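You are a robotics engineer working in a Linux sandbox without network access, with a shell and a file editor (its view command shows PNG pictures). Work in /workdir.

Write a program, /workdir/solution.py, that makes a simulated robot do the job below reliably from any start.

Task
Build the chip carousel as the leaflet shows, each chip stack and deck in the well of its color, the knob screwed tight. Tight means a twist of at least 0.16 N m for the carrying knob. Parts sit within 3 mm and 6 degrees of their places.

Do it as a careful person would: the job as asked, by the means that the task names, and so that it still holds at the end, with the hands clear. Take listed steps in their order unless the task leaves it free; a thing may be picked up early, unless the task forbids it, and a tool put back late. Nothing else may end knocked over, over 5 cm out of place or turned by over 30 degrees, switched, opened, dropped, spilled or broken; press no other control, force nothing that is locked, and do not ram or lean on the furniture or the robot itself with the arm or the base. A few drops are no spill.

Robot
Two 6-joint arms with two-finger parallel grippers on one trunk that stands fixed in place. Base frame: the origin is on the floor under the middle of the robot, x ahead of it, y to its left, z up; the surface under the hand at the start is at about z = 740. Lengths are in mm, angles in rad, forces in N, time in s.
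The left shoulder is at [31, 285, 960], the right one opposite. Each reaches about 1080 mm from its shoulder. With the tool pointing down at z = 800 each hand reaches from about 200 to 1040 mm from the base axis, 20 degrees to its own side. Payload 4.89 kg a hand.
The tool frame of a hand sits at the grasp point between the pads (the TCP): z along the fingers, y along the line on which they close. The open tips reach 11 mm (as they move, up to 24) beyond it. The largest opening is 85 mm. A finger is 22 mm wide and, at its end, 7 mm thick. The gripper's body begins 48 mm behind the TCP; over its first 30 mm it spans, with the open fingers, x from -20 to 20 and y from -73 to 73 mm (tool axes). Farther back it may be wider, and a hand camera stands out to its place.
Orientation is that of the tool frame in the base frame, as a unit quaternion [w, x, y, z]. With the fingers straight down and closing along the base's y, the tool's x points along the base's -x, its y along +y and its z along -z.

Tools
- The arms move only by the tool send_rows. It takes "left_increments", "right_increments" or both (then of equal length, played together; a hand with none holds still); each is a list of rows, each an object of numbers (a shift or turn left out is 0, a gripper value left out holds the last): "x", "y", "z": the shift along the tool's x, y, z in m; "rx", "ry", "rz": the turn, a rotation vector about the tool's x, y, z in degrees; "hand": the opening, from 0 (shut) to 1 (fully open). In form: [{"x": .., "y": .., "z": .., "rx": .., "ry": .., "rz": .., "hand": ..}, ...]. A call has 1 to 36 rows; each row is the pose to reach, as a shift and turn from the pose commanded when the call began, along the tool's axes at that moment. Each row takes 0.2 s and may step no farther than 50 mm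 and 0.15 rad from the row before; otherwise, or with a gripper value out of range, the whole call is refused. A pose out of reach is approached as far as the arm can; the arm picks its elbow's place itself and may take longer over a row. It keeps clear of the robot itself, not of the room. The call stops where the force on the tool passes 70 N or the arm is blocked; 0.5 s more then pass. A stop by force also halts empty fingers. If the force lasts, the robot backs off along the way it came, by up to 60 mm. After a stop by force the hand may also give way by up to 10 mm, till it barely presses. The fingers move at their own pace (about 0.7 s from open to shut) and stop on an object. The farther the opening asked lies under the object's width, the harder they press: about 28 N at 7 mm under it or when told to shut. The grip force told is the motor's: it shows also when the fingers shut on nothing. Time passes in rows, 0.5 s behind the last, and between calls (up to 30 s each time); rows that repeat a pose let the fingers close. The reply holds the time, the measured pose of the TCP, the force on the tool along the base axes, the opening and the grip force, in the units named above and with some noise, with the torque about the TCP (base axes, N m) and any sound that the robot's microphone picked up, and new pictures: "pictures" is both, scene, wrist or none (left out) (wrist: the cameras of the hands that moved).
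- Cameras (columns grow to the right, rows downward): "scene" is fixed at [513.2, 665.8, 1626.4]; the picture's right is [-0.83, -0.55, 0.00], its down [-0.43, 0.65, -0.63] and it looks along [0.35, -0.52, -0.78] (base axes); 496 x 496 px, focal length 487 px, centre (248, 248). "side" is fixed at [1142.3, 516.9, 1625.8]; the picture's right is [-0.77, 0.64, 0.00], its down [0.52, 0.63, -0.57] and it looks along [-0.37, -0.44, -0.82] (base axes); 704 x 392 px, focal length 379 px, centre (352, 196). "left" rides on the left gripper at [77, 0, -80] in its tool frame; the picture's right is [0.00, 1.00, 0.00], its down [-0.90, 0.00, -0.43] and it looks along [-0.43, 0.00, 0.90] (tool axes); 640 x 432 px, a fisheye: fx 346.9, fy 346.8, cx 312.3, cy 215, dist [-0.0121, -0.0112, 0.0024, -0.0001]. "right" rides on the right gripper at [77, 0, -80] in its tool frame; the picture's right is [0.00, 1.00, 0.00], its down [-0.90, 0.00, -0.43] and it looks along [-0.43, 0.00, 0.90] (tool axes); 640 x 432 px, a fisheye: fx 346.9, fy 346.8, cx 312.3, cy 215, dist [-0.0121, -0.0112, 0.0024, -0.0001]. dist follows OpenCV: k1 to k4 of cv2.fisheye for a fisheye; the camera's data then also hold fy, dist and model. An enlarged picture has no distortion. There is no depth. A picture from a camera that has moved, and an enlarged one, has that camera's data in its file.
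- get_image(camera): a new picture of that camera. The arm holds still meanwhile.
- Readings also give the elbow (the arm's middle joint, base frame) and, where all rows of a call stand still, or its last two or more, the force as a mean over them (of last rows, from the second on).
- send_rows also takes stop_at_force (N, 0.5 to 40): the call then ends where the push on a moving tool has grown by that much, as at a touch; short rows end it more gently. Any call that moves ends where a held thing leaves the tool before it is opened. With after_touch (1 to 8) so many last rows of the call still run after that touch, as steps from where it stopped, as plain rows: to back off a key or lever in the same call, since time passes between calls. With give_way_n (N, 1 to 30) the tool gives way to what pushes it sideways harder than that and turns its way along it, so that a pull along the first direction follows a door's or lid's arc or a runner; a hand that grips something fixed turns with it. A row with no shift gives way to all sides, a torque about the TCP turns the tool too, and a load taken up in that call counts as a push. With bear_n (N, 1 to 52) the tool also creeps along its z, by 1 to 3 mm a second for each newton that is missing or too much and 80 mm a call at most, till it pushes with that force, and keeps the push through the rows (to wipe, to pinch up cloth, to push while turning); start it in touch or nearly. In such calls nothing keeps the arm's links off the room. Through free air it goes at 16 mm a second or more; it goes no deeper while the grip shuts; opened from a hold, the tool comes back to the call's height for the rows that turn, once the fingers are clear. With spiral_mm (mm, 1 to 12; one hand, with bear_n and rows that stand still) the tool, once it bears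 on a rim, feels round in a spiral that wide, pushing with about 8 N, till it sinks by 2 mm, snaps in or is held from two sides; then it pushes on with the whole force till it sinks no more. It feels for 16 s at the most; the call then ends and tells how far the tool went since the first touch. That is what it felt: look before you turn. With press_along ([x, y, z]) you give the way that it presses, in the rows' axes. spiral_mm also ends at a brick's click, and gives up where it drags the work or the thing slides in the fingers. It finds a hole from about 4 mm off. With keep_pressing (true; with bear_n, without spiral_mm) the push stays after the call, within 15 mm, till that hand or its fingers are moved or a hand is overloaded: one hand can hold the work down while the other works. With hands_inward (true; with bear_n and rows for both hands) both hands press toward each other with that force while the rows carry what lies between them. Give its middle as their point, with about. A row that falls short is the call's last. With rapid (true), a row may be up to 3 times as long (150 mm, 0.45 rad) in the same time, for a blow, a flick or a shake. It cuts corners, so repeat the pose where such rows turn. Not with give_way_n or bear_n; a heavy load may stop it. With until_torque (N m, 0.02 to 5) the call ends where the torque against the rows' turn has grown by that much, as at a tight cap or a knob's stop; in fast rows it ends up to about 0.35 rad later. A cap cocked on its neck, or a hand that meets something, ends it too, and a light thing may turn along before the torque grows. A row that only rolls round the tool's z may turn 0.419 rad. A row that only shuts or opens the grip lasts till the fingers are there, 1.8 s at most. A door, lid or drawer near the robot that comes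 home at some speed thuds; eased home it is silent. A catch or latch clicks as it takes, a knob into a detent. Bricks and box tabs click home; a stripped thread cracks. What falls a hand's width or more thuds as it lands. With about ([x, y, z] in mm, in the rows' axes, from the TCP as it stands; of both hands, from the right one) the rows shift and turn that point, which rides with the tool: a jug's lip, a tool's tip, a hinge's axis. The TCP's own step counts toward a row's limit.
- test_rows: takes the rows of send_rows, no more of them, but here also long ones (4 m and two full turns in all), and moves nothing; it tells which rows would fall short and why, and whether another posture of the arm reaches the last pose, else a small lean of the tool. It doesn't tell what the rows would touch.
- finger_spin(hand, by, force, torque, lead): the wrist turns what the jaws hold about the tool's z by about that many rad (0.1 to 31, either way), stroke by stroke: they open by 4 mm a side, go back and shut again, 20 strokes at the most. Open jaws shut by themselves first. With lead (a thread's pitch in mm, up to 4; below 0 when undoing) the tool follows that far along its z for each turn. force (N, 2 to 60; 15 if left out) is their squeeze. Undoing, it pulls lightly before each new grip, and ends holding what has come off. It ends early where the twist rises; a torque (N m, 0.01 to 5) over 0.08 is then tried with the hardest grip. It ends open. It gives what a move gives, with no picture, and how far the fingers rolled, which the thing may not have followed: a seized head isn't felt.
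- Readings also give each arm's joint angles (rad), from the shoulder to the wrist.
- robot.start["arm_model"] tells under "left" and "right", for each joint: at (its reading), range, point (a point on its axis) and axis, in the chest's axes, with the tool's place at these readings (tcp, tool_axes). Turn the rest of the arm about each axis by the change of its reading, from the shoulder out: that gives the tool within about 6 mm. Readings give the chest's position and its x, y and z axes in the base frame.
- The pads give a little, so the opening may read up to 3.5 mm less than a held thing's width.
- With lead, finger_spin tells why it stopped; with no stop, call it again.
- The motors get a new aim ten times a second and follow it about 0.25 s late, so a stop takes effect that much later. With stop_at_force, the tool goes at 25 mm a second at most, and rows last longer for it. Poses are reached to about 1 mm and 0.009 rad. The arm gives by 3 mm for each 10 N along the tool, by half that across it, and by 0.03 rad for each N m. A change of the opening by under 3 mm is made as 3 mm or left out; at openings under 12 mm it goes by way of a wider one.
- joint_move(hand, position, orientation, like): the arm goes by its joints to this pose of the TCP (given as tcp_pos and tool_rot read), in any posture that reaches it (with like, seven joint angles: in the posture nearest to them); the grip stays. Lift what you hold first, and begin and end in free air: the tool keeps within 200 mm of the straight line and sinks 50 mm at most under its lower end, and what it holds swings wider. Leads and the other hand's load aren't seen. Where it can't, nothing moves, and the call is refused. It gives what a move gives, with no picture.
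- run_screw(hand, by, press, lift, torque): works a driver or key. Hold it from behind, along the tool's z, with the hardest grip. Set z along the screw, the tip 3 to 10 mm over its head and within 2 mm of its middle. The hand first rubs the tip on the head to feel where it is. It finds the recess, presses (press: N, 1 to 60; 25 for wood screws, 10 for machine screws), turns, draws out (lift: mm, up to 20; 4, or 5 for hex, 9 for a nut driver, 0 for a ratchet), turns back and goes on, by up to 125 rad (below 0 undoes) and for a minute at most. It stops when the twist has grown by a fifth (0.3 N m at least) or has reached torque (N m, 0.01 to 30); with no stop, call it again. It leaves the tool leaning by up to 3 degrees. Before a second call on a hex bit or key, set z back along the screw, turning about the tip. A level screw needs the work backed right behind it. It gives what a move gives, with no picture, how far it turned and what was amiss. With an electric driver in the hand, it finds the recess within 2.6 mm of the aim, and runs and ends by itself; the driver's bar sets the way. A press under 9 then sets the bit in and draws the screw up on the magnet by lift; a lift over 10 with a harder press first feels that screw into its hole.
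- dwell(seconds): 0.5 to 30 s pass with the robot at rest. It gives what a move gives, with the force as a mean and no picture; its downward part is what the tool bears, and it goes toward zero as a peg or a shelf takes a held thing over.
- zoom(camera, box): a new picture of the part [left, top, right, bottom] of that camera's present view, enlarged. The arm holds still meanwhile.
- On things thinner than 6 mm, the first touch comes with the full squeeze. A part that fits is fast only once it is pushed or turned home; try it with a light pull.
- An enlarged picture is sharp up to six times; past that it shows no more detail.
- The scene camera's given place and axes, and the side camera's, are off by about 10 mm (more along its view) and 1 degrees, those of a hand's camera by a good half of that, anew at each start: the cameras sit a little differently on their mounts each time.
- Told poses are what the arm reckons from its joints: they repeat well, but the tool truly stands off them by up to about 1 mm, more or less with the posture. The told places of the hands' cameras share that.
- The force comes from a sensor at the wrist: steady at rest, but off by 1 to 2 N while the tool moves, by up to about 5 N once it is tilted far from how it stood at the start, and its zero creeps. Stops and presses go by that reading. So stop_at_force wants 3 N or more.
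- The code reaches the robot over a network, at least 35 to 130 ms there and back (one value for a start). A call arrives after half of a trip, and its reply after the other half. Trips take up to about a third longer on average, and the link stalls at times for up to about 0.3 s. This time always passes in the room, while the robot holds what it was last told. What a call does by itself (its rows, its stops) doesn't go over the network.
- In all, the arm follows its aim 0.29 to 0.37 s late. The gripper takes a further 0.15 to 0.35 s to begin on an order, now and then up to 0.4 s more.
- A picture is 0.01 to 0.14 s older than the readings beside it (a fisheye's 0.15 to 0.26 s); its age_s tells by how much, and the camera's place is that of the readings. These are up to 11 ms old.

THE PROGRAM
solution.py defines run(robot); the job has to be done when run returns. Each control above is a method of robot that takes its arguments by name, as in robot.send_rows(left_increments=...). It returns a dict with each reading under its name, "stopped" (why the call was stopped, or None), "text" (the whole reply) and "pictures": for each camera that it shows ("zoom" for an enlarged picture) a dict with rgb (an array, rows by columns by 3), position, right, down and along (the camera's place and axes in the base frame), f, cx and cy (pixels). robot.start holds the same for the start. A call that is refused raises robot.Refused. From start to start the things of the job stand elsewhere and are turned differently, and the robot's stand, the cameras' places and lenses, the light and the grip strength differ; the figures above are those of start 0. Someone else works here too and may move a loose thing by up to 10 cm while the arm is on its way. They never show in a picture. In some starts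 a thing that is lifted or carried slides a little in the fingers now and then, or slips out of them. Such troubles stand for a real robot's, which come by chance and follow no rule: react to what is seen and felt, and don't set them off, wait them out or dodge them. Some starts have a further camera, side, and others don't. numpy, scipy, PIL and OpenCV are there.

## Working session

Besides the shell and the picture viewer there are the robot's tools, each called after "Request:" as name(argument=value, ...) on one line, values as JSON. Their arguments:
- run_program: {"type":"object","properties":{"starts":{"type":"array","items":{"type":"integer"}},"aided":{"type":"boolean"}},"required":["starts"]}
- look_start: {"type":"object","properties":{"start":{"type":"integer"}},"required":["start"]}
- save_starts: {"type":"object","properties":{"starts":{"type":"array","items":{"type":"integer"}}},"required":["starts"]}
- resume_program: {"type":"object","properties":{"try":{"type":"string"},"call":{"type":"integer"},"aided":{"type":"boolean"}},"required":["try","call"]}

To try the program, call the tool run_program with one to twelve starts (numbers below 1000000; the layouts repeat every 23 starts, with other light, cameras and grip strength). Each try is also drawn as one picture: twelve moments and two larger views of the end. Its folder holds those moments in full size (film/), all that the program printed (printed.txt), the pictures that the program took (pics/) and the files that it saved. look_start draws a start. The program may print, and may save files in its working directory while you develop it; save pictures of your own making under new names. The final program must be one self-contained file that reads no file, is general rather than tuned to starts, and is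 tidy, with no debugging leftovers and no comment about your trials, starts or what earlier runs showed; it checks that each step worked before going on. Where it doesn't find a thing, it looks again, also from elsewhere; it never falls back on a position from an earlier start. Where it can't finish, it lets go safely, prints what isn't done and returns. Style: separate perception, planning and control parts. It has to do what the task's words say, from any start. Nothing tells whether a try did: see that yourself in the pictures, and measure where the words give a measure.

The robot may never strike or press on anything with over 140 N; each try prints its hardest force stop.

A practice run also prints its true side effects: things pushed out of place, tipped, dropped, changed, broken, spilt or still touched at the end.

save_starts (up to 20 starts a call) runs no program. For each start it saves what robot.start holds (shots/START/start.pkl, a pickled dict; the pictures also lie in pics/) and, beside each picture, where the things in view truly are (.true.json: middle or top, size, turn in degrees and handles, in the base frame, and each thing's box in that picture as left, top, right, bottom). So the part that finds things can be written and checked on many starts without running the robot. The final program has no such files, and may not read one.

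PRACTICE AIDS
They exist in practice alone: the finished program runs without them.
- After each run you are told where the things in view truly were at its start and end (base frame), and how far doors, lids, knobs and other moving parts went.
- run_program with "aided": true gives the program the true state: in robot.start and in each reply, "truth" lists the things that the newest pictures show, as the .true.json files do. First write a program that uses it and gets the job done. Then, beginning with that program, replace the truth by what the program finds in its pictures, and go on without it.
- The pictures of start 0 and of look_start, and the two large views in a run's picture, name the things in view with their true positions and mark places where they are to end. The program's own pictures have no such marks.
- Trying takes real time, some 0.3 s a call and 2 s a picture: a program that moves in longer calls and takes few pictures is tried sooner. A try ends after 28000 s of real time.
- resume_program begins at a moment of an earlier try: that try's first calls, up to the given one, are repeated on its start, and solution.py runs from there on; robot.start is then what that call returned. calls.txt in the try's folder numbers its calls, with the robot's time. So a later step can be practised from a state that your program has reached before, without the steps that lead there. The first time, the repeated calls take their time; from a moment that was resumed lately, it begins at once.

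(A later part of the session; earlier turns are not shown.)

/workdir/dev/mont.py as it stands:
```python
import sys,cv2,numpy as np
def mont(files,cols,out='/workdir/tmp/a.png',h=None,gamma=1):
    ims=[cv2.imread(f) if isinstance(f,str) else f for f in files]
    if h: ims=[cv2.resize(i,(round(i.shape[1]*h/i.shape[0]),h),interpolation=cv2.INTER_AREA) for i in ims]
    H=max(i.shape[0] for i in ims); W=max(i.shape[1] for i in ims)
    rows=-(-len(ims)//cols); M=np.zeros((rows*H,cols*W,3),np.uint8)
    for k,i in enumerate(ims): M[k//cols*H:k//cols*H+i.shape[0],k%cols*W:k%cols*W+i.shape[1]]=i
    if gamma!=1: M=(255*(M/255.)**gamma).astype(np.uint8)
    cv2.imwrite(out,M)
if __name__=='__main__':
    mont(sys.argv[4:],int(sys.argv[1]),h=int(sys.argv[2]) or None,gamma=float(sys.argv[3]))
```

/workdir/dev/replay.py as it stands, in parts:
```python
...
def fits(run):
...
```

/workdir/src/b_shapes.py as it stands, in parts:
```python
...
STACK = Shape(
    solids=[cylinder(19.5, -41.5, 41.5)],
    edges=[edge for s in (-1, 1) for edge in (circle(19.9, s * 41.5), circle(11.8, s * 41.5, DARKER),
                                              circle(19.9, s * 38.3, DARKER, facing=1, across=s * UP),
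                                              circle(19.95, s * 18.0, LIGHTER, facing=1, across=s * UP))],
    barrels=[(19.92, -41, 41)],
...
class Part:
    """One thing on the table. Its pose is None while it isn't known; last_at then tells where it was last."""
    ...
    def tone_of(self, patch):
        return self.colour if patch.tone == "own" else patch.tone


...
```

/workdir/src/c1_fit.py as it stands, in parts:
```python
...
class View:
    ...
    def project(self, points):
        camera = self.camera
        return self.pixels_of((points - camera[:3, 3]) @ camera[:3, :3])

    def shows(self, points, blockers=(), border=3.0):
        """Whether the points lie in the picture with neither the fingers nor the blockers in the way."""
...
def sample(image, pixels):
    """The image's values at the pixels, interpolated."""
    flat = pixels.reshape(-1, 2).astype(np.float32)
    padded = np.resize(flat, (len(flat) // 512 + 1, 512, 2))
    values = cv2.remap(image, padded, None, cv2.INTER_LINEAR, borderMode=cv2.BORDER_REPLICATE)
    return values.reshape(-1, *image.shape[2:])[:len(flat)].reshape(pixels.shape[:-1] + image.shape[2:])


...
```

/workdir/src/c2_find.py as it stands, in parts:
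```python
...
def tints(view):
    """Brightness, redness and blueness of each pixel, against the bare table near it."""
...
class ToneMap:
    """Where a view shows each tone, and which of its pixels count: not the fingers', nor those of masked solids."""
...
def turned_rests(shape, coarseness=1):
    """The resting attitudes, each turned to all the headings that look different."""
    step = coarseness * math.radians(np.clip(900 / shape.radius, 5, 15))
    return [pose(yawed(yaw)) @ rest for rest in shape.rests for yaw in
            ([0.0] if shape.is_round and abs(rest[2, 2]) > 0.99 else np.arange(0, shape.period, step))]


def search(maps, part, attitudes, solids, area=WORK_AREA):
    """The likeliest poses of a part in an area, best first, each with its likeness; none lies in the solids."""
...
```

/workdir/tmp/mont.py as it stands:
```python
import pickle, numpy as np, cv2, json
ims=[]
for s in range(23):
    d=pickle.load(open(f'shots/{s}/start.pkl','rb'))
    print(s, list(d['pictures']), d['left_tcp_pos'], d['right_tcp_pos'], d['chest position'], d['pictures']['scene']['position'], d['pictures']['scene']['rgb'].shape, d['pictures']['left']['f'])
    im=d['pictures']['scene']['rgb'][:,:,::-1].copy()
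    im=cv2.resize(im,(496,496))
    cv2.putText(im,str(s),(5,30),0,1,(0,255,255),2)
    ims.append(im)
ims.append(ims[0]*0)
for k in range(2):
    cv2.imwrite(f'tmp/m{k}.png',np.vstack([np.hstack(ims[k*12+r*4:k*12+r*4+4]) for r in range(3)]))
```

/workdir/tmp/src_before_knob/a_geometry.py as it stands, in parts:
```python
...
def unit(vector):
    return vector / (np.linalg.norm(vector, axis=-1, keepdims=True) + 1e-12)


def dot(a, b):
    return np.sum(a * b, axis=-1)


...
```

```bash
cd /workdir; sed -n '362,399p' runs/021_start25/trace.txt | grep -v GLANCE | cut -c1-200; sed -n '798,830p' runs/021_start25/trace.txt | grep "FIT#" | cut -c1-100
```

```text
  313 t672.0 l send_r n1  at[ 514.  -250.1  817.2] w39.2 F[0.4 0.2 0.3] T[-7. -3.  2.] 
  314 t673.0 l send_r n1  at[ 514.  -250.1  817.2] w39.2 F[-0.5  0.7  0.9] T[-10.  -6.   1.] 
  315 t675.0 l send_r n6  at[ 513.7 -249.8  878.7] w49.6 F[-0.2  1.  -0.4] T[-14.  -3.  -2.] 
INJECT red stack [ 514.  -250.1  843.4]
!! pick dropped
BACK_OFF
  316 t677.7 l send_r n9  at[ 513.6 -249.7  928.8] w49.6 F[0.4 0.2 0.3] T[-4.  5. -2.] 
FIND red stack
  317 t679.4 l send_r n4  at[ 502.7 -240.9  916.5] w49.6 F[ 0.3  0.  -0.3] T[0. 3. 0.] 
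  IDENTIFY red stack 1 None
  FIT#67 find STACK s0.00 c0 at[0.3 0.  0. ] d[0. 0. 0.] r[0. 0. 0.] ERR[-513.7  250.  -781. ] tilt0/0.0
  319 t682.0 l send_r n7  at[ 379.2 -201.7 1026.9] w49.6 F[0.1 0.2 0.2] T[-4.  1. -2.] 
  IDENTIFY red stack 2 None
  FIT#68 find STACK s0.00 c0 at[0.3 0.  0. ] d[0. 0. 0.] r[0. 0. 0.] ERR[-513.7  250.  -781. ] tilt0/0.0
  321 t685.5 l send_r n12  at[ 493.1 -140.1 1146. ] w49.6 F[ 0.  -0.2  0.3] T[ 2. -2. -3.] 
  IDENTIFY red stack 3 None
  FIT#69 find STACK s0.00 c0 at[0.3 0.  0. ] d[0. 0. 0.] r[0. 0. 0.] ERR[-513.7  250.  -781. ] tilt0/0.0
  323 t690.2 l send_r n18  at[ 560.9   79.6 1069.7] w49.6 F[ 0.3 -0.2 -0.2] T[4. 5. 0.] 
  325 t693.2 l send_r n10  at[ 790.    79.8 1070.1] w49.6 F[0.4 0.8 0.3] T[-13.   6.  -2.] 
  327 t696.5 l send_r n11  at[ 789.5  379.8 1069.6] w49.6 F[0.9 0.  0.6] T[-2. 14.  2.] 
  329 t699.3 l send_r n9  at[ 560.2  379.5 1068.4] w49.6 F[ 0.3 -0.1  0.7] T[1. 3. 1.] 
  331 t701.9 l send_r n8  at[ 450.3  500.1 1080.6] w49.6 F[ 0.8 -0.5  0.1] T[ 7. 11.  1.] 
  332 t706.4 r send_r n18  at[ 561.8  -70.5 1070.5] w54.8 F[ 0.   0.3 -0.4] T[-3.  0.  1.] 
  334 t709.2 r send_r n9  at[ 789.6  -69.9 1070.4] w54.8 F[ 0.6  0.1 -1.2] T[2. 3. 0.] 
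  336 t712.2 r send_r n10  at[ 791. -320. 1070.] w54.8 F[ 0.9  0.  -0.9] T[ 2. 11.  2.] 
  338 t715.0 r send_r n9  at[ 560.  -320.8 1070.2] w54.8 F[ 0.4  0.1 -0.9] T[-1.  6.  0.] 
  IDENTIFY red stack 8 None
  FIT#70 find STACK s0.00 c0 at[0.3 0.  0. ] d[0. 0. 0.] r[0. 0. 0.] ERR[-513.7  250.  -781. ] tilt0/0.0
  340 t720.1 r send_r n15  at[ 559.9   69.8 1070.1] w54.8 F[ 0.1  0.3 -0.3] T[-4.  1.  1.] 
  342 t723.5 r send_r n12  at[ 791.1 -179.8 1071.2] w54.8 F[-0.3 -0.2 -0.8] T[ 1. -6.  1.] 
  344 t726.3 r send_r n9  at[ 559.7 -179.4 1070.1] w54.8 F[ 0.5  0.5 -1.1] T[-8.  9.  1.] 
  346 t730.2 r send_r n14  at[ 449.3 -499.5 1081.3] w54.8 F[ 0.4  0.5 -1.5] T[-8.  5.  0.] 
  347 t733.4 l send_r n12  at[ 559.1  220.  1071.3] w49.6 F[-0.1  0.4 -0.2] T[-6. -1.  1.] 
  349 t736.2 l send_r n9  at[ 789.8  220.  1069.3] w49.6 F[-0.1  0.1 -0.4] T[-4. -3.  0.] 
  351 t739.4 l send_r n11  at[ 790.3  520.  1069.8] w49.6 F[ 0.7 -0.8 -0.2] T[10.  7.  1.] 
  353 t742.2 l send_r n9  at[ 560.1  519.6 1069.8] w49.6 F[-0.1 -0.4 -0.1] T[ 5. -3.  1.] 
  IDENTIFY red stack 7 None
  FIT#71 find STACK s0.00 c0 at[0.3 0.  0. ] d[0. 0. 0.] r[0. 0. 0.] ERR[-513.7  250.  -781. ] tilt0/0.0
  FIT#151 find STACK s0.00 c0 at[0.3 0.  0. ] d[0. 0. 0.] r[0. 0. 0.] ERR[-434.7   29.  -815. ] tilt
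  FIT#152 find STACK s0.00 c0 at[0.3 0.  0. ] d[0. 0. 0.] r[0. 0. 0.] ERR[-434.7   29.  -815. ] tilt
  FIT#153 find STACK s0.00 c0 at[0.3 0.  0. ] d[0. 0. 0.] r[0. 0. 0.] ERR[-434.7   29.  -815. ] tilt
  FIT#154 find STACK s0.00 c0 at[0.3 0.  0. ] d[0. 0. 0.] r[0. 0. 0.] ERR[-434.7   29.  -815. ] tilt
  FIT#155 find STACK s0.00 c0 at[0.3 0.  0. ] d[0. 0. 0.] r[0. 0. 0.] ERR[-434.7   29.  -815. ] tilt
```

```bash
cd /workdir; sed -n '150,362p' src/b_shapes.py
```

```text
    barrels=[(11, 45, 98)],
    patches=[disc("brown", (30, 60), 20), disc("brown", (91,), 6, 24), disc("brown", (112,), 10, 24, wanted=False)],
    grips=[Grip((0, 0, 85), None, 22, 15)], is_round=False, period=0.01)
DECK = Shape(
    solids=[box(-DECK_HALF, DECK_HALF)],
    edges=[rectangle(*DECK_HALF[:2], s * DECK_HALF[2]) for s in (-1, 1)]
    + [line(c - DECK_HALF * UP, c + DECK_HALF * UP, c) for c in grid([-1, 1], [-1, 1], [0]) * DECK_HALF]
    + [edge for s in (-1, 1) for edge in (printed(24.7, 40.75, s * Y_AXIS, LIGHTER), printed(19.8, 34.4, s * Y_AXIS, DARKER),
                                          printed(4.0, 36.75, s * X_AXIS, LIGHTER))],
    patches=[Patch("own", grid(np.linspace(-26, 26, 5), [-9, 9], np.linspace(-42, 42, 5)),
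                   grid(np.zeros(5), [-1, 1], np.zeros(5))),
             Patch("own", np.vstack([grid([-29, 29], [-5, 5], np.linspace(-42, 42, 5)),
                                     grid(np.linspace(-26, 26, 5), [-5, 5], [-45, 45])]),
                   np.vstack([grid([-1, 1], [0, 0], np.zeros(5)), grid(np.zeros(5), [0, 0], [-1, 1])])),
             Patch("own", grid([-36, 36], [-14, 14], [-52, 0, 52]), np.zeros((12, 3)), wanted=False)],
    rests=[ON_FACE, ON_SIDE],
    grips=[Grip((0, 0, z), axis, width, 14) for z in (31, 0) for axis, width in ((X_AXIS, 58.6), (Y_AXIS, 18))],
    is_round=False)
STACK = Shape(
    solids=[cylinder(19.5, -41.5, 41.5)],
    edges=[edge for s in (-1, 1) for edge in (circle(19.9, s * 41.5), circle(11.8, s * 41.5, DARKER),
                                              circle(19.9, s * 38.3, DARKER, facing=1, across=s * UP),
                                              circle(19.95, s * 18.0, LIGHTER, facing=1, across=s * UP))],
    barrels=[(19.92, -41, 41)],
    patches=[band("paper", 19.5, (-14, -8, 8, 14)), band("own", 19.5, (22, 28, 35)),
             band("own", 19.5, (-22, -28, -35)), band("own", 19.5, (-14, 14), wanted=False)],
    rests=[ON_SIDE],
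    grips=[Grip((0, 0, 26), None, 39, 14), Grip((0, 0, 10), None, 39, 11), Grip((0, 0, 0), None, 39, 11),
           Grip((0, 0, -10), None, 39, 11)])
COVER = Shape(
    solids=[cylinder(60, 0, 4), cylinder(16, 0, COVER_HEIGHT)],
    edges=[circle(59.8, 4, DARKER, facing=-1), circle(59.8, 0, DARKER, facing=1),
           circle(53.1, 4, WARMER), circle(49.75, 4, -WARMER), circle(16, COVER_HEIGHT)],
    patches=[disc("black", (22, 42), 4), disc("black", (51.4,), 4, 16, wanted=False), disc("dark", (54,), 4, 16),
             disc("dark", (68,), 2, 16, wanted=False)],
    grips=[Grip((0, 0, 10), None, 32, 11, floor=5.5)])
KNOB = Shape(
    solids=[cylinder(16, 0, 21), cylinder(6, 0, 26)],
    edges=[circle(16.2, 19.8, facing=1), circle(16, 0), circle(5, 0), circle(4, 0.9)],
    barrels=[(16.4, 1, 20)],
    domes=[dome((16, 20.3, 0), (15.6, 21.4, 0.55), (14.6, 22.4, 1.1), (8, 25, 1.25))],
    patches=[disc("gold", (6, 12), 23, normal=ANY), band("gold", 15, (4, 14)),
             disc("gold", (25,), 13, wanted=False, normal=ANY)],
    rests=[ON_SIDE, OVERTURNED],
    grips=[Grip((0, 0, 14), None, 32, 11, floor=3.0), Grip((0, 0, 13), None, 32, 4)], period=2 * np.pi)


def leaflet_shape():
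    """The leaflet's board, which leans back from its lower edge; it is known by its darkest drawings."""
    sheet = pose(turn(X_AXIS * math.radians(57.5)))

    def patch(wanted, *spots):
        points = np.vstack([ring(8) * r + [x, y, 0] for x, y, r in spots])
        return Patch("dark", carry(sheet, points), sheet[:3, 2] + 0 * points, wanted)

    return Shape(solids=[box([-212, 4, -6], [212, 316, 0]).moved(sheet), box([-212, 90, 0], [212, 200, 130])],
                 edges=[circle(34, 0, DARKER, (100, 47)) @ sheet[:3, :3].T], is_round=False, period=np.pi / 3,
                 patches=[patch(True, (100, 47, 14), (100, 47, 30)), patch(True, (-100, 48, 12), (-100, 48, 27)),
                          patch(True, (-152, 208, 16), (-80, 197, 8), (-15, 197, 8), (50, 222, 20)),
                          patch(False, (100, 47, 45)), patch(False, (-100, 48, 47)),
                          patch(False, (-170, 50, 20), (0, 45, 25), (170, 50, 20), (150, 135, 30))])


LEAFLET = leaflet_shape()
LEAFLET.rests = pose(yawed(-2 * np.pi / 3))[None]


class Assembly(Shape):
    """The carousel as built so far: its members' shapes, each with its pose on the foot. It is sought by the
    patches of its topmost large member."""

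    def __init__(self, members):
        self.members = members
        base, seat = next(member for member in members[::-1] if member[0] in (FOOT, DRUM, COVER))
        super().__init__([solid.moved(at) for shape, at in members for solid in shape.solids], [base.edges],
                         [Patch(p.tone, carry(seat, p.points), p.normals, p.wanted) for p in base.patches],
                         is_round=base is FOOT, period=DRUM.period)

    def edges_seen_from(self, eye):
        tables = []
        for shape, at in self.members:
            table = shape.edges_seen_from(carry(inverse(at), [eye])[0])
            table[:, [0, 1, 2, 4]] = table[:, [0, 1, 2, 4]] @ at[:3, :3].T
            table[:, 0] += at[:3, 3]
            tables.append(table)
        return self.unhidden(np.vstack(tables), eye)


CAMERA_MOUNT = pose(turn([0, -math.radians(25.5), 0]) @ yawed(np.pi / 2), [77.0, 0.0, -80.0])
FULL_OPENING = 85.0


def tip_reach(opening):
    """How far the finger tips reach beyond the TCP; they swing forward as they shut."""
    return math.sqrt(57.15 ** 2 - (opening / 2 - 5.2) ** 2) - 32.5


def inner_links(opening):
    """The two links that slant from the palm to the fingers, in the tool frame."""
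    ends = np.array([[[0, s * 12.7, -77.5], [0, s * (opening / 2 + 7.5), tip_reach(opening) - 45]] for s in (-1, 1)])
    return [Solid(pose(aligned(UP, b - a), (a + b) / 2), [19.5, 6.0, 28.6], False) for a, b in ends]


def finger_solids(opening):
    """The fingers with their links and the palm, in the tool frame."""
    tip, face = tip_reach(opening), opening / 2
    solids = [box([-20, -45, -100], [20, 45, -47]), *inner_links(opening)]
    for s in (-1, 1):
        solids += [box([-11, s * face, tip - 38], [11, s * (face + 7), tip]),
                   box([-9, s * face, tip - 38], [9, s * (face + 13), tip - 6]),
                   box([-15, s * face, tip - 58], [15, s * (face + 32), tip - 37]),
                   box([-18, s * 5, -95], [18, s * (62 + 0.13 * opening), tip - 56])]
    return solids


@lru_cache(None)
def hand_points(opening):
    """Points on the hand's surface in the tool frame, each with a radius of allowance as its fourth value."""
    fingers = finger_solids(opening)
    body = [box([-58, -15, -125], [-32, 15, -82]), box([62, -12, -119], [97, 12, -84]), box([35, -12, -150], [75, 12, -110])]
    rows = [(0, 0, z, radius) for z, radius in ((-115, 44), (-140, 44), (-165, 44), (-190, 48), (-215, 50))]
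    for solid in fingers + body:
        is_finger = solid.half[0] < 12 and solid in fingers
        points = solid.skin(8.0 if is_finger else 15.0)
        outside = np.min([other.distance(points) for other in fingers], axis=0) > -1
        rows += [(*point, 0.0 if is_finger else 2.0) for point in points[outside]]
    return np.array(rows)


class Part:
    """One thing on the table. Its pose is None while it isn't known; last_at then tells where it was last."""

    def __init__(self, name, shape, colour=None):
        self.name, self.shape, self.colour = name, shape, colour
        self.frame = self.last_at = None
        self.is_inspected = self.was_sought = False
        self.setbacks = []  # the transfers that went wrong

    def lose(self):
        self.last_at, self.frame, self.is_inspected = self.middle, None, False

    @property
    def outline(self):
        return carry(self.frame, self.shape.skin[::max(1, len(self.shape.skin) // 60)])

    @property
    def solids(self):
        return [] if self.frame is None else [solid.moved(self.frame) for solid in self.shape.solids]

    @property
    def middle(self):
        return carry(self.frame, [self.shape.middle])[0]

    def tone_of(self, patch):
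        return self.colour if patch.tone == "own" else patch.tone


class Scene:
    """What is known of the things on the table. The loose parts are listed in the leaflet's order."""

    def __init__(self):
        self.leaflet, self.carousel = Part("leaflet", LEAFLET), Part("carousel", Assembly([(FOOT, pose())]))
        self.loose = [Part("ball race", RACE), Part("drum", DRUM),
                      *(Part(f"{colour} deck", DECK, colour) for colour in SLOTS),
                      *(Part(f"{colour} stack", STACK, colour) for colour in WELLS),
                      Part("cover", COVER), Part("knob", KNOB)]
        self.fence_in()

    @property
    def parts(self):
        return [self.leaflet, self.carousel, *self.loose]

    @property
    def step(self):
        """The loose parts of the leaflet's next step; those come first that the filled carousel would hem in most."""
        def distance(part):
            return np.inf if part.frame is None or self.carousel.frame is None else gap_between(part.frame, self.carousel.frame)[0]

        return sorted((part for part in self.loose if part.shape is self.loose[0].shape), key=distance)

    def is_over_carousel(self, point):
        middle, radius = (self.carousel.last_at, 210) if self.carousel.frame is None else (self.carousel.middle, 110)
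        return middle is not None and np.linalg.norm((point - middle)[:2]) < radius

    def under_drum(self):
        """The loose parts that the drum's rim would meet on its way down."""
        sweep = cylinder(104, FOOT_TOP + 6, SPINDLE_TOP).moved(self.carousel.frame)
        return [part for part in self.loose if part.shape is not DRUM and part.frame is not None
                and sweep.distance(carry(part.frame, part.shape.skin)).min() < 0]

    def solids(self, *but):
        return [solid for part in self.parts if part not in but for solid in part.solids]

    def fence_in(self):
        """Bar the robot's own stand, and the room beyond the outermost things, where walls may be."""
        known = np.array([part.middle for part in self.parts if part.frame is not None] + [[850, 430, 0], [850, -430, 0]])
        far, left, right = known[:, 0].max() + 110, known[:, 1].max() + 300, known[:, 1].min() - 300
        self.fence = [box([-200, -600, 0], [210, 600, 1040]), box([far, -2000, 0], [2000, 2000, 2000]),
                      box([-2000, left, 0], [2000, 2000, 2000]), box([-2000, -2000, 0], [2000, right, 2000])]

    def obstacles(self, *but):
        """What the arms keep clear of. A carousel that is lost from sight may be anywhere round its last place."""
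        is_lost = self.carousel.frame is None and self.carousel.last_at is not None
        unsure = [cylinder(200, TABLE_Z, TABLE_Z + SPINDLE_TOP, self.carousel.last_at)] if is_lost else []
        return self.solids(*but) + self.fence + unsure

    def join(self, part, seat):
        """Make a part a member of the carousel, whose heading is that of the drum once it has one."""
        if part.shape is DRUM:
            heading = math.atan2(part.frame[1, 0], part.frame[0, 0])
            self.carousel.frame = pose(yawed(heading), [*part.frame[:2, 3], TABLE_Z])
        self.loose.remove(part)
        self.carousel.shape = Assembly([*self.carousel.shape.members, (part.shape, seat)])
```

```bash
cd /workdir; python3 dev/mont.py 3 400 1 runs/021_start25/fit067.jpg runs/021_start25/fit068.jpg runs/021_start25/fit069.jpg runs/021_start25/fit151.jpg runs/021_start25/fit152.jpg runs/021_start25/fit153.jpg; sed -n 1,150p src/b_shapes.py
```

```text
# ======================================================================================================
# Shapes of the parts and of the hand
# ======================================================================================================

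LIGHTER, DARKER, ANY = np.full(3, 3 ** -0.5), np.full(3, -3 ** -0.5), np.zeros(3)
WARMER = np.array([0.8, 0.3, -0.52])
X_AXIS, Y_AXIS = np.eye(3)[:2]


def edge_table(points, along, across, contrast=ANY, wall=ANY):
    """Points on an edge, each with the edge's direction, the way across it, and how the colour before the
    edge differs from that behind it. With a wall's normal, a point counts only where that wall faces the camera."""
    return np.stack(np.broadcast_arrays(points, along, across, contrast, wall), axis=1).astype(float)


def circle(radius, z, contrast=ANY, at=(0.0, 0.0), facing=0.0, across=None):
    out = ring(int(np.clip(radius * 2.5, 16, 90)), 0.1)
    return edge_table(out * radius + [at[0], at[1], z], np.cross(UP, out), out if across is None else across,
                      contrast, out * facing)


def line(a, b, across, contrast=ANY, spacing=6.0):
    a, b = np.array(a, float), np.array(b, float)
    count = max(8, int(np.linalg.norm(b - a) / spacing))
    return edge_table(a + np.outer((np.arange(count) + 1) / (count + 1), b - a), unit(b - a), across, contrast)


def rectangle(half_x, half_y, z, contrast=ANY, at=(0.0, 0.0)):
    corners = np.array([[1, 1, 0], [-1, 1, 0], [-1, -1, 0], [1, -1, 0]]) * [half_x, half_y, 0] + [at[0], at[1], z]
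    return np.vstack([line(a, b, np.cross(unit(b - a), UP), contrast)
                      for a, b in zip(corners, np.roll(corners, -1, axis=0))])


def printed(half_across, half_up, normal, contrast):
    """A rectangle printed on an upright face of a deck, which counts where that face is turned to the camera."""
    normal = np.array(normal, float)
    axes = np.stack([np.cross(UP, normal), UP, normal])
    table = rectangle(half_across, half_up, np.abs(normal) @ DECK_HALF, contrast)
    table[:, :3], table[:, 4] = table[:, :3] @ axes, normal
    return table


def dome(*profile):
    """Points on a rounded top, and its normals there; the profile lists radius, height and the normal's rise."""
    steps, points, normals = np.linspace(0, len(profile) - 1, 5 * len(profile)), [], []
    for i, step in enumerate(steps):
        radius, z, rise = (np.interp(step, range(len(profile)), values) for values in zip(*profile))
        out = ring(int(2 * radius), i)
        points.append(out * radius + z * UP)
        normals.append(out * math.cos(rise) + math.sin(rise) * UP)
    return np.vstack(points), np.vstack(normals)


@dataclass
class Patch:
    """Points on a surface, with its normals, that should show a tone ("own": the part's colour) or lack it."""
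    tone: str
    points: np.ndarray
    normals: np.ndarray
    wanted: bool = True


def disc(tone, radii, z, count=10, wanted=True, at=(0.0, 0.0), normal=UP):
    points = np.vstack([ring(count, i) * r + [at[0], at[1], z] for i, r in enumerate(radii)])
    return Patch(tone, points, normal + 0 * points, wanted)


def band(tone, radius, heights, count=10, wanted=True):
    normals = np.vstack([ring(count, i) for i, _ in enumerate(heights)])
    return Patch(tone, normals * radius + np.outer(np.repeat(heights, count), UP), normals, wanted)


@dataclass
class Grip:
    """A place to hold a part: the point between the pads, the closing axis (None: any way round), the width,
    and how far the tips reach past the point. The tips stay above the floor, a height on the upright part."""
    point: tuple
    axis: object
    width: float
    depth: float
    floor: float = -np.inf


class Shape:
    """A kind of thing: solids for contact and hiding, edges, barrels (radius, low, high) and domes to fit,
    patches to search for, the attitudes in which it rests (upright first) and the grips that it offers."""

    def __init__(self, solids, edges, patches, barrels=(), domes=(), rests=(), grips=(), is_round=True, period=np.pi):
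        self.solids, self.edges, self.barrels, self.domes = solids, np.vstack(edges), barrels, domes
        self.patches, self.grips, self.is_round, self.period = patches, grips, is_round, period
        self.skin = np.vstack([s.skin(9.0) for s in solids])
        self.middle = (self.skin.min(axis=0) + self.skin.max(axis=0)) / 2
        self.radius = np.linalg.norm(self.skin - self.middle, axis=1).max()
        self.rests = np.array([pose(r, -self.bottom(pose(r)) * UP) for r in [np.eye(3), *rests]])

    def bottom(self, frames):
        return np.min([solid.heights(frames)[0] for solid in self.solids], axis=0)

    def top(self, frames):
        return np.max([solid.heights(frames)[1] for solid in self.solids], axis=0)

    def edges_seen_from(self, eye):
        """The table of edge points that the shape itself doesn't hide from an eye given in its frame."""
        tables = [self.edges[dot(self.edges[:, 4], eye - self.edges[:, 0]) >= 0]]
        for radius, low, high in self.barrels:
            away = math.hypot(eye[0], eye[1])
            for sign in (-1, 1) if away > 1.5 * radius else ():
                out = yawed(math.atan2(eye[1], eye[0]) + sign * math.acos(radius / away))[:, 0]
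                tables.append(line(out * radius + low * UP, out * radius + high * UP, out, ANY, 2.5))
        for points, normals in self.domes:
            way = unit(eye - points)
            tables.append(edge_table(points, np.cross(normals, way), normals)[np.abs(dot(normals, way)) < 0.04])
        return self.unhidden(np.vstack(tables), eye)

    def unhidden(self, table, eye):
        for solid in self.solids:
            table = table[~solid.hides(eye, table[:, 0] + 1.5 * unit(eye - table[:, 0]), -0.7)]
        return table


SPINDLE_TOP, KNOB_SEAT, FOOT_TOP, RACE_HEIGHT, TUBE_TOP, COVER_HEIGHT = 156.0, 145.5, 18.0, 10.0, 100.0, 16.0
WELL_RIM, WELL_FLOOR = 34.0, 6.0
WELLS = dict(zip(("white", "red", "blue", "green", "yellow", "black"), ring(6)[:, :2] * 73.9))
SLOTS = {"blue": np.array([0.0, 29.0]), "red": np.array([0.0, -29.0])}
DECK_HALF = np.array([29.2, 9.1, 45.6])
ON_SIDE, ON_FACE, OVERTURNED = turn(Y_AXIS * np.pi / 2), turn(X_AXIS * np.pi / 2), turn(Y_AXIS * np.pi)

FOOT = Shape(
    solids=[cylinder(90, 0, 11), cylinder(55, 0, FOOT_TOP - 1), cylinder(5, 0, 144), cylinder(4, 0, SPINDLE_TOP)],
    edges=[circle(89.4, 11, DARKER, facing=-1), circle(89.7, 0, DARKER, facing=1)],
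    barrels=[(5, 45, 142), (4, 145, 153)],
    patches=[disc("black", (50, 70), 15), disc("black", (83,), 11, 20), disc("plain", (99,), 5, 20)])
RACE = Shape(
    solids=[cylinder(27, 0, RACE_HEIGHT)],
    edges=[circle(26.92, RACE_HEIGHT), circle(26.92, 0, facing=1), circle(5.7, RACE_HEIGHT, DARKER, facing=1)],
    barrels=[(26.92, -1, RACE_HEIGHT + 1)],
    patches=[disc("light", (13, 18), 10), disc("light", (23,), 10, 16), disc("light", (33,), 10, 16, wanted=False),
             disc("light", (1.5,), 10, 3, wanted=False)],
    grips=[Grip((0, 0, 5), None, 54, 11, floor=1.5)])
DRUM = Shape(
    solids=[cylinder(99, 0, WELL_FLOOR), cylinder(11, 0, TUBE_TOP)]
    + [cylinder(24.5, 0, WELL_RIM, at) for at in WELLS.values()]
    + [box([-33.4, y - 13.5, 0], [33.4, y + 13.5, WELL_RIM]) for _, y in SLOTS.values()],
    edges=[circle(98.8, WELL_FLOOR, DARKER, facing=-1), circle(98.8, 0, DARKER, facing=1),
           circle(11.1, TUBE_TOP), circle(5.5, TUBE_TOP - 0.8, DARKER)]
    + [circle(r, WELL_RIM, contrast, at) for at in WELLS.values() for r, contrast in ((24.45, ANY), (22, DARKER))]
    + [rectangle(33.4, 13.5, WELL_RIM, LIGHTER, at) for at in SLOTS.values()],
    barrels=[(11, 45, 98)],
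```

View /workdir/tmp/a.png

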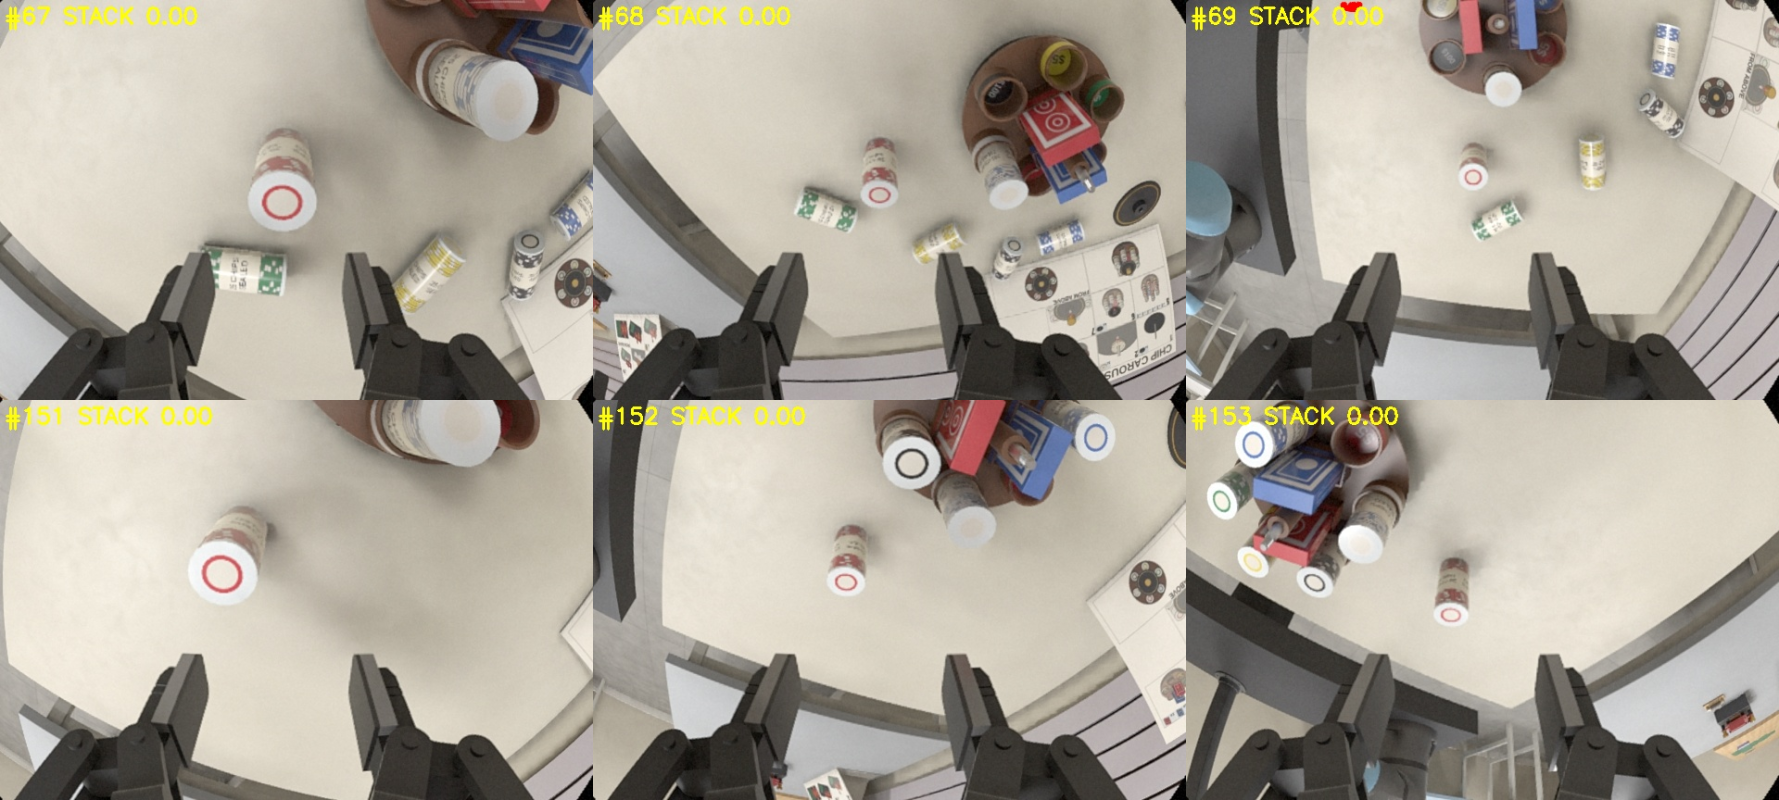

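```bash
cd /workdir; cat > tmp/t51.py <<'EOF'
import sys; sys.argv=sys.argv[:1]
exec(open('/workdir/dev/replay.py').read())
F=fits('021_start25')
part=Part('red stack',STACK,'red')
for ns,at in (((67,68,69),[513.7,-250,781.5]),((151,152,153),[475,-250,781.5])):
  for k in range(3):
    v=F[ns[k]]['view'](); m=ToneMap(v); T=tints(v)
    out=[]
    for p in STACK.patches:
        pts=p.points+at; ok=dot(p.normals,unit(v.eye-pts))>0.25
        if not ok.any(): out.append(None); continue
        vals=sample(T,v.project(pts[ok]))
        out.append((np.median(vals,axis=0).round(2),round(float(sample(m.shows[part.tone_of(p)],v.project(pts[ok])).mean()),2)))
    print(ns[k],out)
  maps=[ToneMap(F[n]['view']()) for n in ns]
  print([(f[:3,3],f[2,2],s) for f,s in search(maps,part,turned_rests(STACK),[],np.array(at[:2])+[[-190],[190]])])
EOF
sed -i 's/^F=fits/np.set_printoptions(precision=2,suppress=True)\nF=fits/' tmp/t51.py; python3 tmp/t51.py; cat dev/data.py; ls tmp/*.py | tr '\n' ' '; ls dev; ls shots | tr '\n' ' '
```

```text
67 [(array([-0.02,  0.01, -0.03], dtype=float32), 0.14), (array([-0.22,  0.19,  0.01], dtype=float32), 0.66), (array([-0.33,  0.1 , -0.02], dtype=float32), 0.1), (array([-0.03,  0.02, -0.03], dtype=float32), 0.04)]
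68 [(array([-0.13,  0.03, -0.03], dtype=float32), 0.15), (array([-0.2 ,  0.23,  0.03], dtype=float32), 0.73), (array([-0.39,  0.16,  0.01], dtype=float32), 0.59), (array([-0.02,  0.03, -0.02], dtype=float32), 0.04)]
69 [(array([-0.26,  0.06, -0.05], dtype=float32), 0.0), (array([-0.35,  0.16, -0.02], dtype=float32), 0.47), (array([-0.5 ,  0.09, -0.05], dtype=float32), 0.09), (array([-0.26,  0.07, -0.06], dtype=float32), 0.1)]
[(array([ 513.33, -256.12,  781.5 ]), np.float64(1.0), np.float32(0.39546186)), (array([ 547.81, -267.61,  781.5 ]), np.float64(1.0), np.float32(0.3441644))]
151 [(array([-0.2 ,  0.04, -0.06], dtype=float32), 0.0), (array([-0.33,  0.16, -0.03], dtype=float32), 0.52), (array([-0.37,  0.08, -0.03], dtype=float32), 0.0), (array([-0.14,  0.04, -0.06], dtype=float32), 0.0)]
152 [(array([-0.19,  0.04, -0.06], dtype=float32), 0.0), (array([-0.44,  0.23, -0.  ], dtype=float32), 0.79), (array([-0.5 ,  0.19, -0.02], dtype=float32), 0.59), (array([-0.18,  0.06, -0.05], dtype=float32), 0.1)]
153 [(array([-0.37,  0.05, -0.08], dtype=float32), 0.0), (array([-0.51,  0.19, -0.02], dtype=float32), 0.76), (array([-0.65,  0.16, -0.03], dtype=float32), 0.42), (array([-0.33,  0.06, -0.08], dtype=float32), 0.06)]
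[(array([353.96, -60.74, 759.5 ]), np.float64(2.220446049250313e-16), np.float32(0.4068055)), (array([ 480.38, -290.6 ,  781.5 ]), np.float64(1.0), np.float32(0.360132)), (array([555.08, -77.98, 759.5 ]), np.float64(2.220446049250313e-16), np.float32(0.3522647)), (array([549.33, -89.47, 759.5 ]), np.float64(2.220446049250313e-16), np.float32(0.3341402))]
import pickle,glob,sys,os,time
sys.path.insert(0,'/workdir/dev')
from mont import mont
for f in sorted(glob.glob('/workdir/src/[a-d]*.py')): exec(compile(open(f).read(),f,'exec'))
np.set_printoptions(precision=2,suppress=True,linewidth=200)
SH={'carousel foot':FOOT,'ball race':RACE,'chip drum':DRUM,'card deck':DECK,'chip stack':STACK,'deck cover':COVER,'carrying knob':KNOB}
def tframe(t):
    c=np.array(t['centre']); a=math.radians(t['yaw'])
    if t['name']=='chip stack':
        if t['tilt']<45: return pose(yawed(a),c)
        return pose(yawed(a)@turn([np.pi/2,0,0]),[*c[:2],759.4]) if 0 else pose(yawed(a+STACKYAW)@turn([0,np.pi/2,0]),[*c[:2],759.4])
    if t['name']=='card deck': return pose(yawed(a),[*c[:2],785.5])
    return pose(yawed(a),[*c[:2],740])
STACKYAW=np.pi/2
def load(run):
    d=pickle.load(open(run+'/log.pkl','rb')); M={'left':Mount(),'right':Mount()}; V={}
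    for l in d['log']:
        if l[1]=='scene': continue
        v=View(l[2],l[3][:3,3],l[4] if l[0].startswith('fing') else 85,M[l[1]]); v.hand=l[1]; v.t=l[4] if len(l)>4 else None; V[l[0]]=v
    return V,M,d['truth']
def blockers(truth,t): return [s.moved(tframe(o)) for o in truth if o['name'] in SH and o['centre']!=t['centre'] for s in SH[o['name']].solids]
def draw(v,items,scale=1,gamma=.7,bl=(),past=False):
    im=cv2.resize((255*(v.rgb[:,:,::-1]/255.)**gamma).astype(np.uint8),None,fx=scale,fy=scale,interpolation=cv2.INTER_CUBIC)
    for sh,fr in items:
        s=EdgeScan(v,sh,fr,1.5,bl).match(.4)
        ok=(np.abs(s.found)<.7+.35/s.mm)&(s.weight>.3)
        for u,o in zip((s.pixels+.5)*scale-.5,ok):
            cv2.circle(im,(int(round(u[0]*16)),int(round(u[1]*16))),14,(0,255,0) if o else (0,0,255),-1,cv2.LINE_AA,4)
    return im
def mdelta(m):
    D=inverse(CAMERA_MOUNT)@m.frame; return np.r_[D[:3,3],turn_vector(D[:3,:3])*1000]
RUNS=sorted(glob.glob('/workdir/runs/007_*'))
def loadcal(run):
    V,M,truth=load(run); mounts=pickle.load(open('/workdir/tmp/mounts.pkl','rb'))
    for h in M: M[h].frame=mounts[run,h]
    return V,M,truth

def allparts():
    return [Part('drum',DRUM),Part('foot',FOOT),Part('leaflet',LEAFLET),Part('cover',COVER)]+[Part(c+' deck',DECK,c) for c in SLOTS]+[Part(c+' stack',STACK,c) for c in('red','blue','green','yellow','black','white')]+[Part('race',RACE),Part('knob',KNOB)]
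def leafframe(t): return pose(yawed(math.radians(t['yaw'])),[*t['centre'][:2],740])@pose(place=[0,-96.5,0])
def err(p,f,truth):
    c=[(np.linalg.norm(((leafframe(t) if p.shape is LEAFLET else tframe(t))[:3,3]-f[:3,3])),i) for i,t in enumerate(truth) if SH.get(t['name'],LEAFLET if t['name']=='leaflet' else None) is p.shape]
    return min(c) if c else (-1,-1)
tmp/e1.py tmp/e2.py tmp/e3.py tmp/e50.py tmp/e51.py tmp/k.py tmp/m1.py tmp/m2.py tmp/m3.py tmp/m4.py tmp/m5.py tmp/mont.py tmp/t1.py tmp/t10.py tmp/t11.py tmp/t12.py tmp/t13.py tmp/t14.py tmp/t15.py tmp/t16.py tmp/t17.py tmp/t2.py tmp/t20.py tmp/t21.py tmp/t22.py tmp/t23.py tmp/t24.py tmp/t25.py tmp/t26.py tmp/t27.py tmp/t28.py tmp/t29.py tmp/t3.py tmp/t30.py tmp/t31.py tmp/t32.py tmp/t33.py tmp/t34.py tmp/t35.py tmp/t36.py tmp/t37.py tmp/t38.py tmp/t39.py tmp/t4.py tmp/t40.py tmp/t41.py tmp/t5.py tmp/t50.py tmp/t51.py tmp/t6.py tmp/t7.py tmp/t8.py tmp/t9.py tmp/tk.py tmp/tr.py base.py
build.sh
calreplay.py
caltest.py
collect.py
data.py
ed.py
inject.py
meas.py
mont.py
replay.py
summ.py
trace.py
0 1 10 11 12 13 14 15 16 17 18 19 2 20 21 22 3 4 5 6 7 8 9 
```

```bash
cd /workdir; cat > tmp/t52.py <<'EOF'
import glob,re
for f in sorted(glob.glob('/workdir/runs/0*/trace.txt')):
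    L=[l.rstrip() for l in open(f)]; cur=''
    for i,l in enumerate(L):
        if l.startswith('PICK'): cur=l
        if l.startswith('!!') and ('slipped' in l or "isn't where" in l) and not any('INJECT' in x for x in L[max(0,i-8):i]):
            mv=[x for x in L[max(0,i-6):i] if ' send_r ' in x]
            nxt=[x for x in L[i:i+25] if 'IDENTIFY' in x and 'None' not in x or 'seat:is_seated' in x][:1]
            m=re.search(r'(n\d+).*at(\[.*?\])',mv[-1]) if mv else None
            print(f[14:26],cur[5:22],l[3:52],m and m[2],'->',re.sub(r'array|\s+',' ',nxt[0])[10:75] if nxt else None)
EOF
python3 tmp/t52.py | cut -c1-190; sed -n '917,921p' runs/021_start30/trace.txt | cut -c1-250
```

```text
009_start24/ left drum left pick it slipped out of the fingers [661.4 428.9 894.3] -> None
010_start0/t right blue deck r pick the blue deck isn't where it was [ 934.1 -288.3  880.4] -> None
010_start24/ left cover left pick the cover isn't where it was [837.4 217.5 771.4] -> None
011_start26/ left red deck lef pick it slipped out of the fingers [780.6  46.3 880.7] -> red deck 1 ( ([780.3, 46.6, 785.3]),  ([0., 0., 1.]))
012_start30/ left drum left set_in it slipped out of the fingers [750.7 347.7 994.9] -> drum 1 ( ([747.5, 356. , 739.5]),  ([0., 0., 1.]))
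012_start41/ left blue deck le pick the black stack isn't where it was [866.2   9.8 885.6] -> black stack 1 ( ([901.5, 170.6, 759.6]),  ([0.7, 0.7, 0. ]))
013_start47/ left ball race le pick the ball race isn't where it was [581.  228.5 766. ] -> ball race 1 ( ([570.3, 151.7, 739.8]),  ([0., 0., 1.]))
013_start56/ left ball race le pick the yellow stack isn't where it was [785.1 360.2 814. ] -> yellow stack 1 ( ([941.6, 95.6, 759.5]),  ([-0.3, 1. , 0. ]))
013_start57/ left ball race le set_in the carousel isn't where it was [800.5 159.2 946.7] -> carousel 1 ( ([730.4, 113.5, 739.1]),  ([0., 0., 1.]))
013_start57/ left red deck lef set_in it slipped out of the fingers [891.  165.5 924. ] -> red deck 1 ( ([883.9, 135.4, 748.9]),  ([0.6, 0.8, 0. ]))
013_start58/ left knob left pick the knob isn't where it was [798.  -75.4 768. ] -> knob 1 ( ([ 730. , -142.6, 739.8]),  ([0., 0., 1.]))
014_start113 left knob left pick it slipped out of the fingers [887.9 257.  820.6] -> knob 1 ( ([923.8, 276.1, 740. ]),  ([0., 0., 1.]))
014_start114 right white stack set_down the cover isn't where it was [741.6 -87.  823.5] -> cover 1 ( ([840.9, 207.5, 739.5]),  ([0., 0., 1.]))
014_start114 right white stack set_down the cover isn't where it was [740.3 -87.6 833.6] -> cover 1 ( ([840.8, 207.5, 739.6]),  ([0., 0., 1.]))
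014_start117 left ball race le pick the ball race isn't where it was [471.  167.5 766.2] -> ball race 1 ( ([417.6, 201.9, 739.9]),  ([0., 0., 1.]))
015_start109 left ball race le pick the ball race isn't where it was [702.4 438.7 767.1] -> ball race 1 ( ([781. , 397.1, 739.9]),  ([0., 0., 1.]))
015_start109 right knob right pick it slipped out of the fingers [ 872.8 -166.1  820.9] -> knob 1 ( ([ 895.3, -224.1, 740.2]),  ([0., 0., 1.]))
016_start23/ left ball race le set_in the carousel isn't where it was [801.4 100.1 946.5] -> carousel 1 ( ([836.9, 39.7, 739.8]),  ([0., 0., 1.]))
016_start26/ left ball race le set_in it slipped out of the fingers [724.5 364.4 933.8] -> ball race 1 ( ([734.1, 366.7, 740.1]),  ([0., 0., 1.]))
016_start27/ left knob left pick the knob isn't where it was [ 692.3 -167.5  821. ] -> knob 1 ( ([ 618.9, -112.2, 756. ]),  ([0.9, 0.4, 0. ]))
016_start28/ left green stack  pick the green stack isn't where it was [637.6 320.4 876.6] -> green stack 1 ( ([623.3, 333. , 759.5]),  ([-0.7, 0.7, 0. ]))
016_start30/ left knob left set_in the carousel isn't where it was [756.2  54.4 947.7] -> None
017_start109 left drum left pick the drum isn't where it was [838.  618.5 894.5] -> drum 1 ( ([914.6, 573.6, 739.8]),  ([0., 0., 1.]))
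018_start24/ left drum left pick the knob isn't where it was [664.6 435.4 895. ] -> knob 1 ( ([746.8, 176.4, 740. ]),  ([0., 0., 1.]))
018_start25/ left red deck lef pick it slipped out of the fingers [ 520.2 -233.7  875.3] -> red deck 1 ( ([ 519.1, -233. , 785.4]),  ([0., 0., 1.]))
018_start25/ right blue deck r pick it slipped out of the fingers [ 882.7 -264.5  876.9] -> blue deck 2 ( ([ 881.8, -265. , 785.1]),  ([0., 0., 1.]))
018_start25/ left cover left pick it slipped out of the fingers [740.  135.5 818.4] -> cover 1 ( ([740.3, 135.2, 739.6]),  ([0., 0., 1.]))
018_start30/ right blue deck r pick the red stack isn't where it was [ 710.2 -137.8  813.1] -> red stack 1 ( ([ 811.6, -171. , 759.4]),  ([0.1, 1. , 0. ]))
018_start30/ right knob right pick the knob isn't where it was [ 908.7 -170.3  820.9] -> knob 1 ( ([ 841. , -159.7, 756. ]),  ([ 0.9, -0.5, 0. ]))
020_start122 right knob right pick the knob isn't where it was [ 907.3 -172.3  768.1] -> knob 1 ( ([ 991.7, -153.7, 739.9]),  ([0., 0., 1.]))
020_start125 left ball race le pick the ball race isn't where it was [784.2 361.  764.5] -> ball race 1 ( ([788.8, 360.6, 739.5]),  ([0., 0., 1.]))
020_start125 left ball race le pick the ball race isn't where it was [785.7 357.5 764.4] -> ball race 1 ( ([788.8, 359.9, 739.5]),  ([0., 0., 1.]))
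020_start125 left ball race le pick the ball race isn't where it was [785.9 364.4 765.8] -> ball race 1 ( ([789.1, 361.2, 739.6]),  ([0., 0., 1.]))
020_start125 left white stack  pick the white stack isn't where it was [ 549.1 -128.9  767.4] -> white stack 1 ( ([ 554.2, -133.5, 759.5]),  ([-0.8, 0.6, 0. ]))
020_start126 left ball race le set_in it slipped out of the fingers [801.3 161.  792.2] -> t:is_seated RACE s0.93 c115 at[806.5 159.3 763.6] d[-0. -0.3 0.4]
020_start126 left cover left pick it slipped out of the fingers [956.9 374.8 821.1] -> cover 1 ( ([958.7, 375.4, 739.5]),  ([0., 0., 1.]))
020_start128 left ball race le pick the ball race isn't where it was [611.3 287.7 813.9] -> ball race 1 ( ([557.7, 283.9, 740. ]),  ([0., 0., 1.]))
020_start129 left drum left set_in it slipped out of the fingers [ 829.7  434.9 1045.1] -> drum 1 ( ([837.7, 474.8, 739.8]),  ([0., 0., 1.]))
020_start129 left drum left pick it slipped out of the fingers [837.3 474.9 888. ] -> drum 1 ( ([837. , 474.4, 739.8]),  ([0., 0., 1.]))
020_start129 left red deck lef pick it slipped out of the fingers [903.9 105.  886.4] -> red deck 1 ( ([905.4, 107. , 785.6]),  ([0., 0., 1.]))
020_start129 left blue deck le pick it slipped out of the fingers [ 678.4 -170.7  886.6] -> blue deck 1 ( ([ 680. , -169.8, 785.4]),  ([0., 0., 1.]))
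020_start129 left cover left set_in it slipped out of the fingers [898.4 214.7 972.2] -> cover 1 ( ([915.3, 216.8, 739.5]),  ([0., 0., 1.]))
020_start130 left ball race le set_in the carousel isn't where it was [784.  117.6 946. ] -> carousel 1 ( ([769.6, 203.4, 739.7]),  ([0., 0., 1.]))
021_start24/ right red deck ri pick the yellow stack isn't where it was [640.6 -78.7 813.3] -> yellow stack 1 ( ([ 683.5, -190.2, 759.7]),  ([0.1, 1. , 0. ]))
021_start24/ left cover left set_in it slipped out of the fingers [825.9 195.9 969.6] -> cover 1 ( ([841. , 218.7, 739.5]),  ([0., 0., 1.]))
021_start26/ left ball race le pick it slipped out of the fingers [720.6 364.5 813. ] -> ball race 1 ( ([726.3, 362.6, 740.1]),  ([0., 0., 1.]))
021_start30/ left ball race le set_in it slipped out of the fingers [958.5  27.1 916.2] -> ball race 1 ( ([975.6, 22. , 740.2]),  ([0., 0., 1.]))
021_start30/ right blue deck r pick the blue stack isn't where it was [ 914.1 -291.4  884.7] -> blue stack 1 ( ([938.2, -83.4, 759.8]),  ([-0.3, 0.9, 0. ]))
021_start30/ left cover left pick it slipped out of the fingers [971.2 165.2 821.4] -> cover 1 ( ([975.2, 164.4, 739.8]),  ([0., 0., 1.]))
   -> left final=True cost0.4 w32 g(0, 0, 14) tilt0/0 to[808.6 124.7 886.1] 0.2s
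PICK left knob left
  748 t1434.6 l send_r n5  at[766.5 -70.2 832. ] w47.5 F[ 0.5 -0.6 20.3] T[97. 17. -9.] 
!! pick the left arm fell short of its goal (None)
BACK_OFF
```

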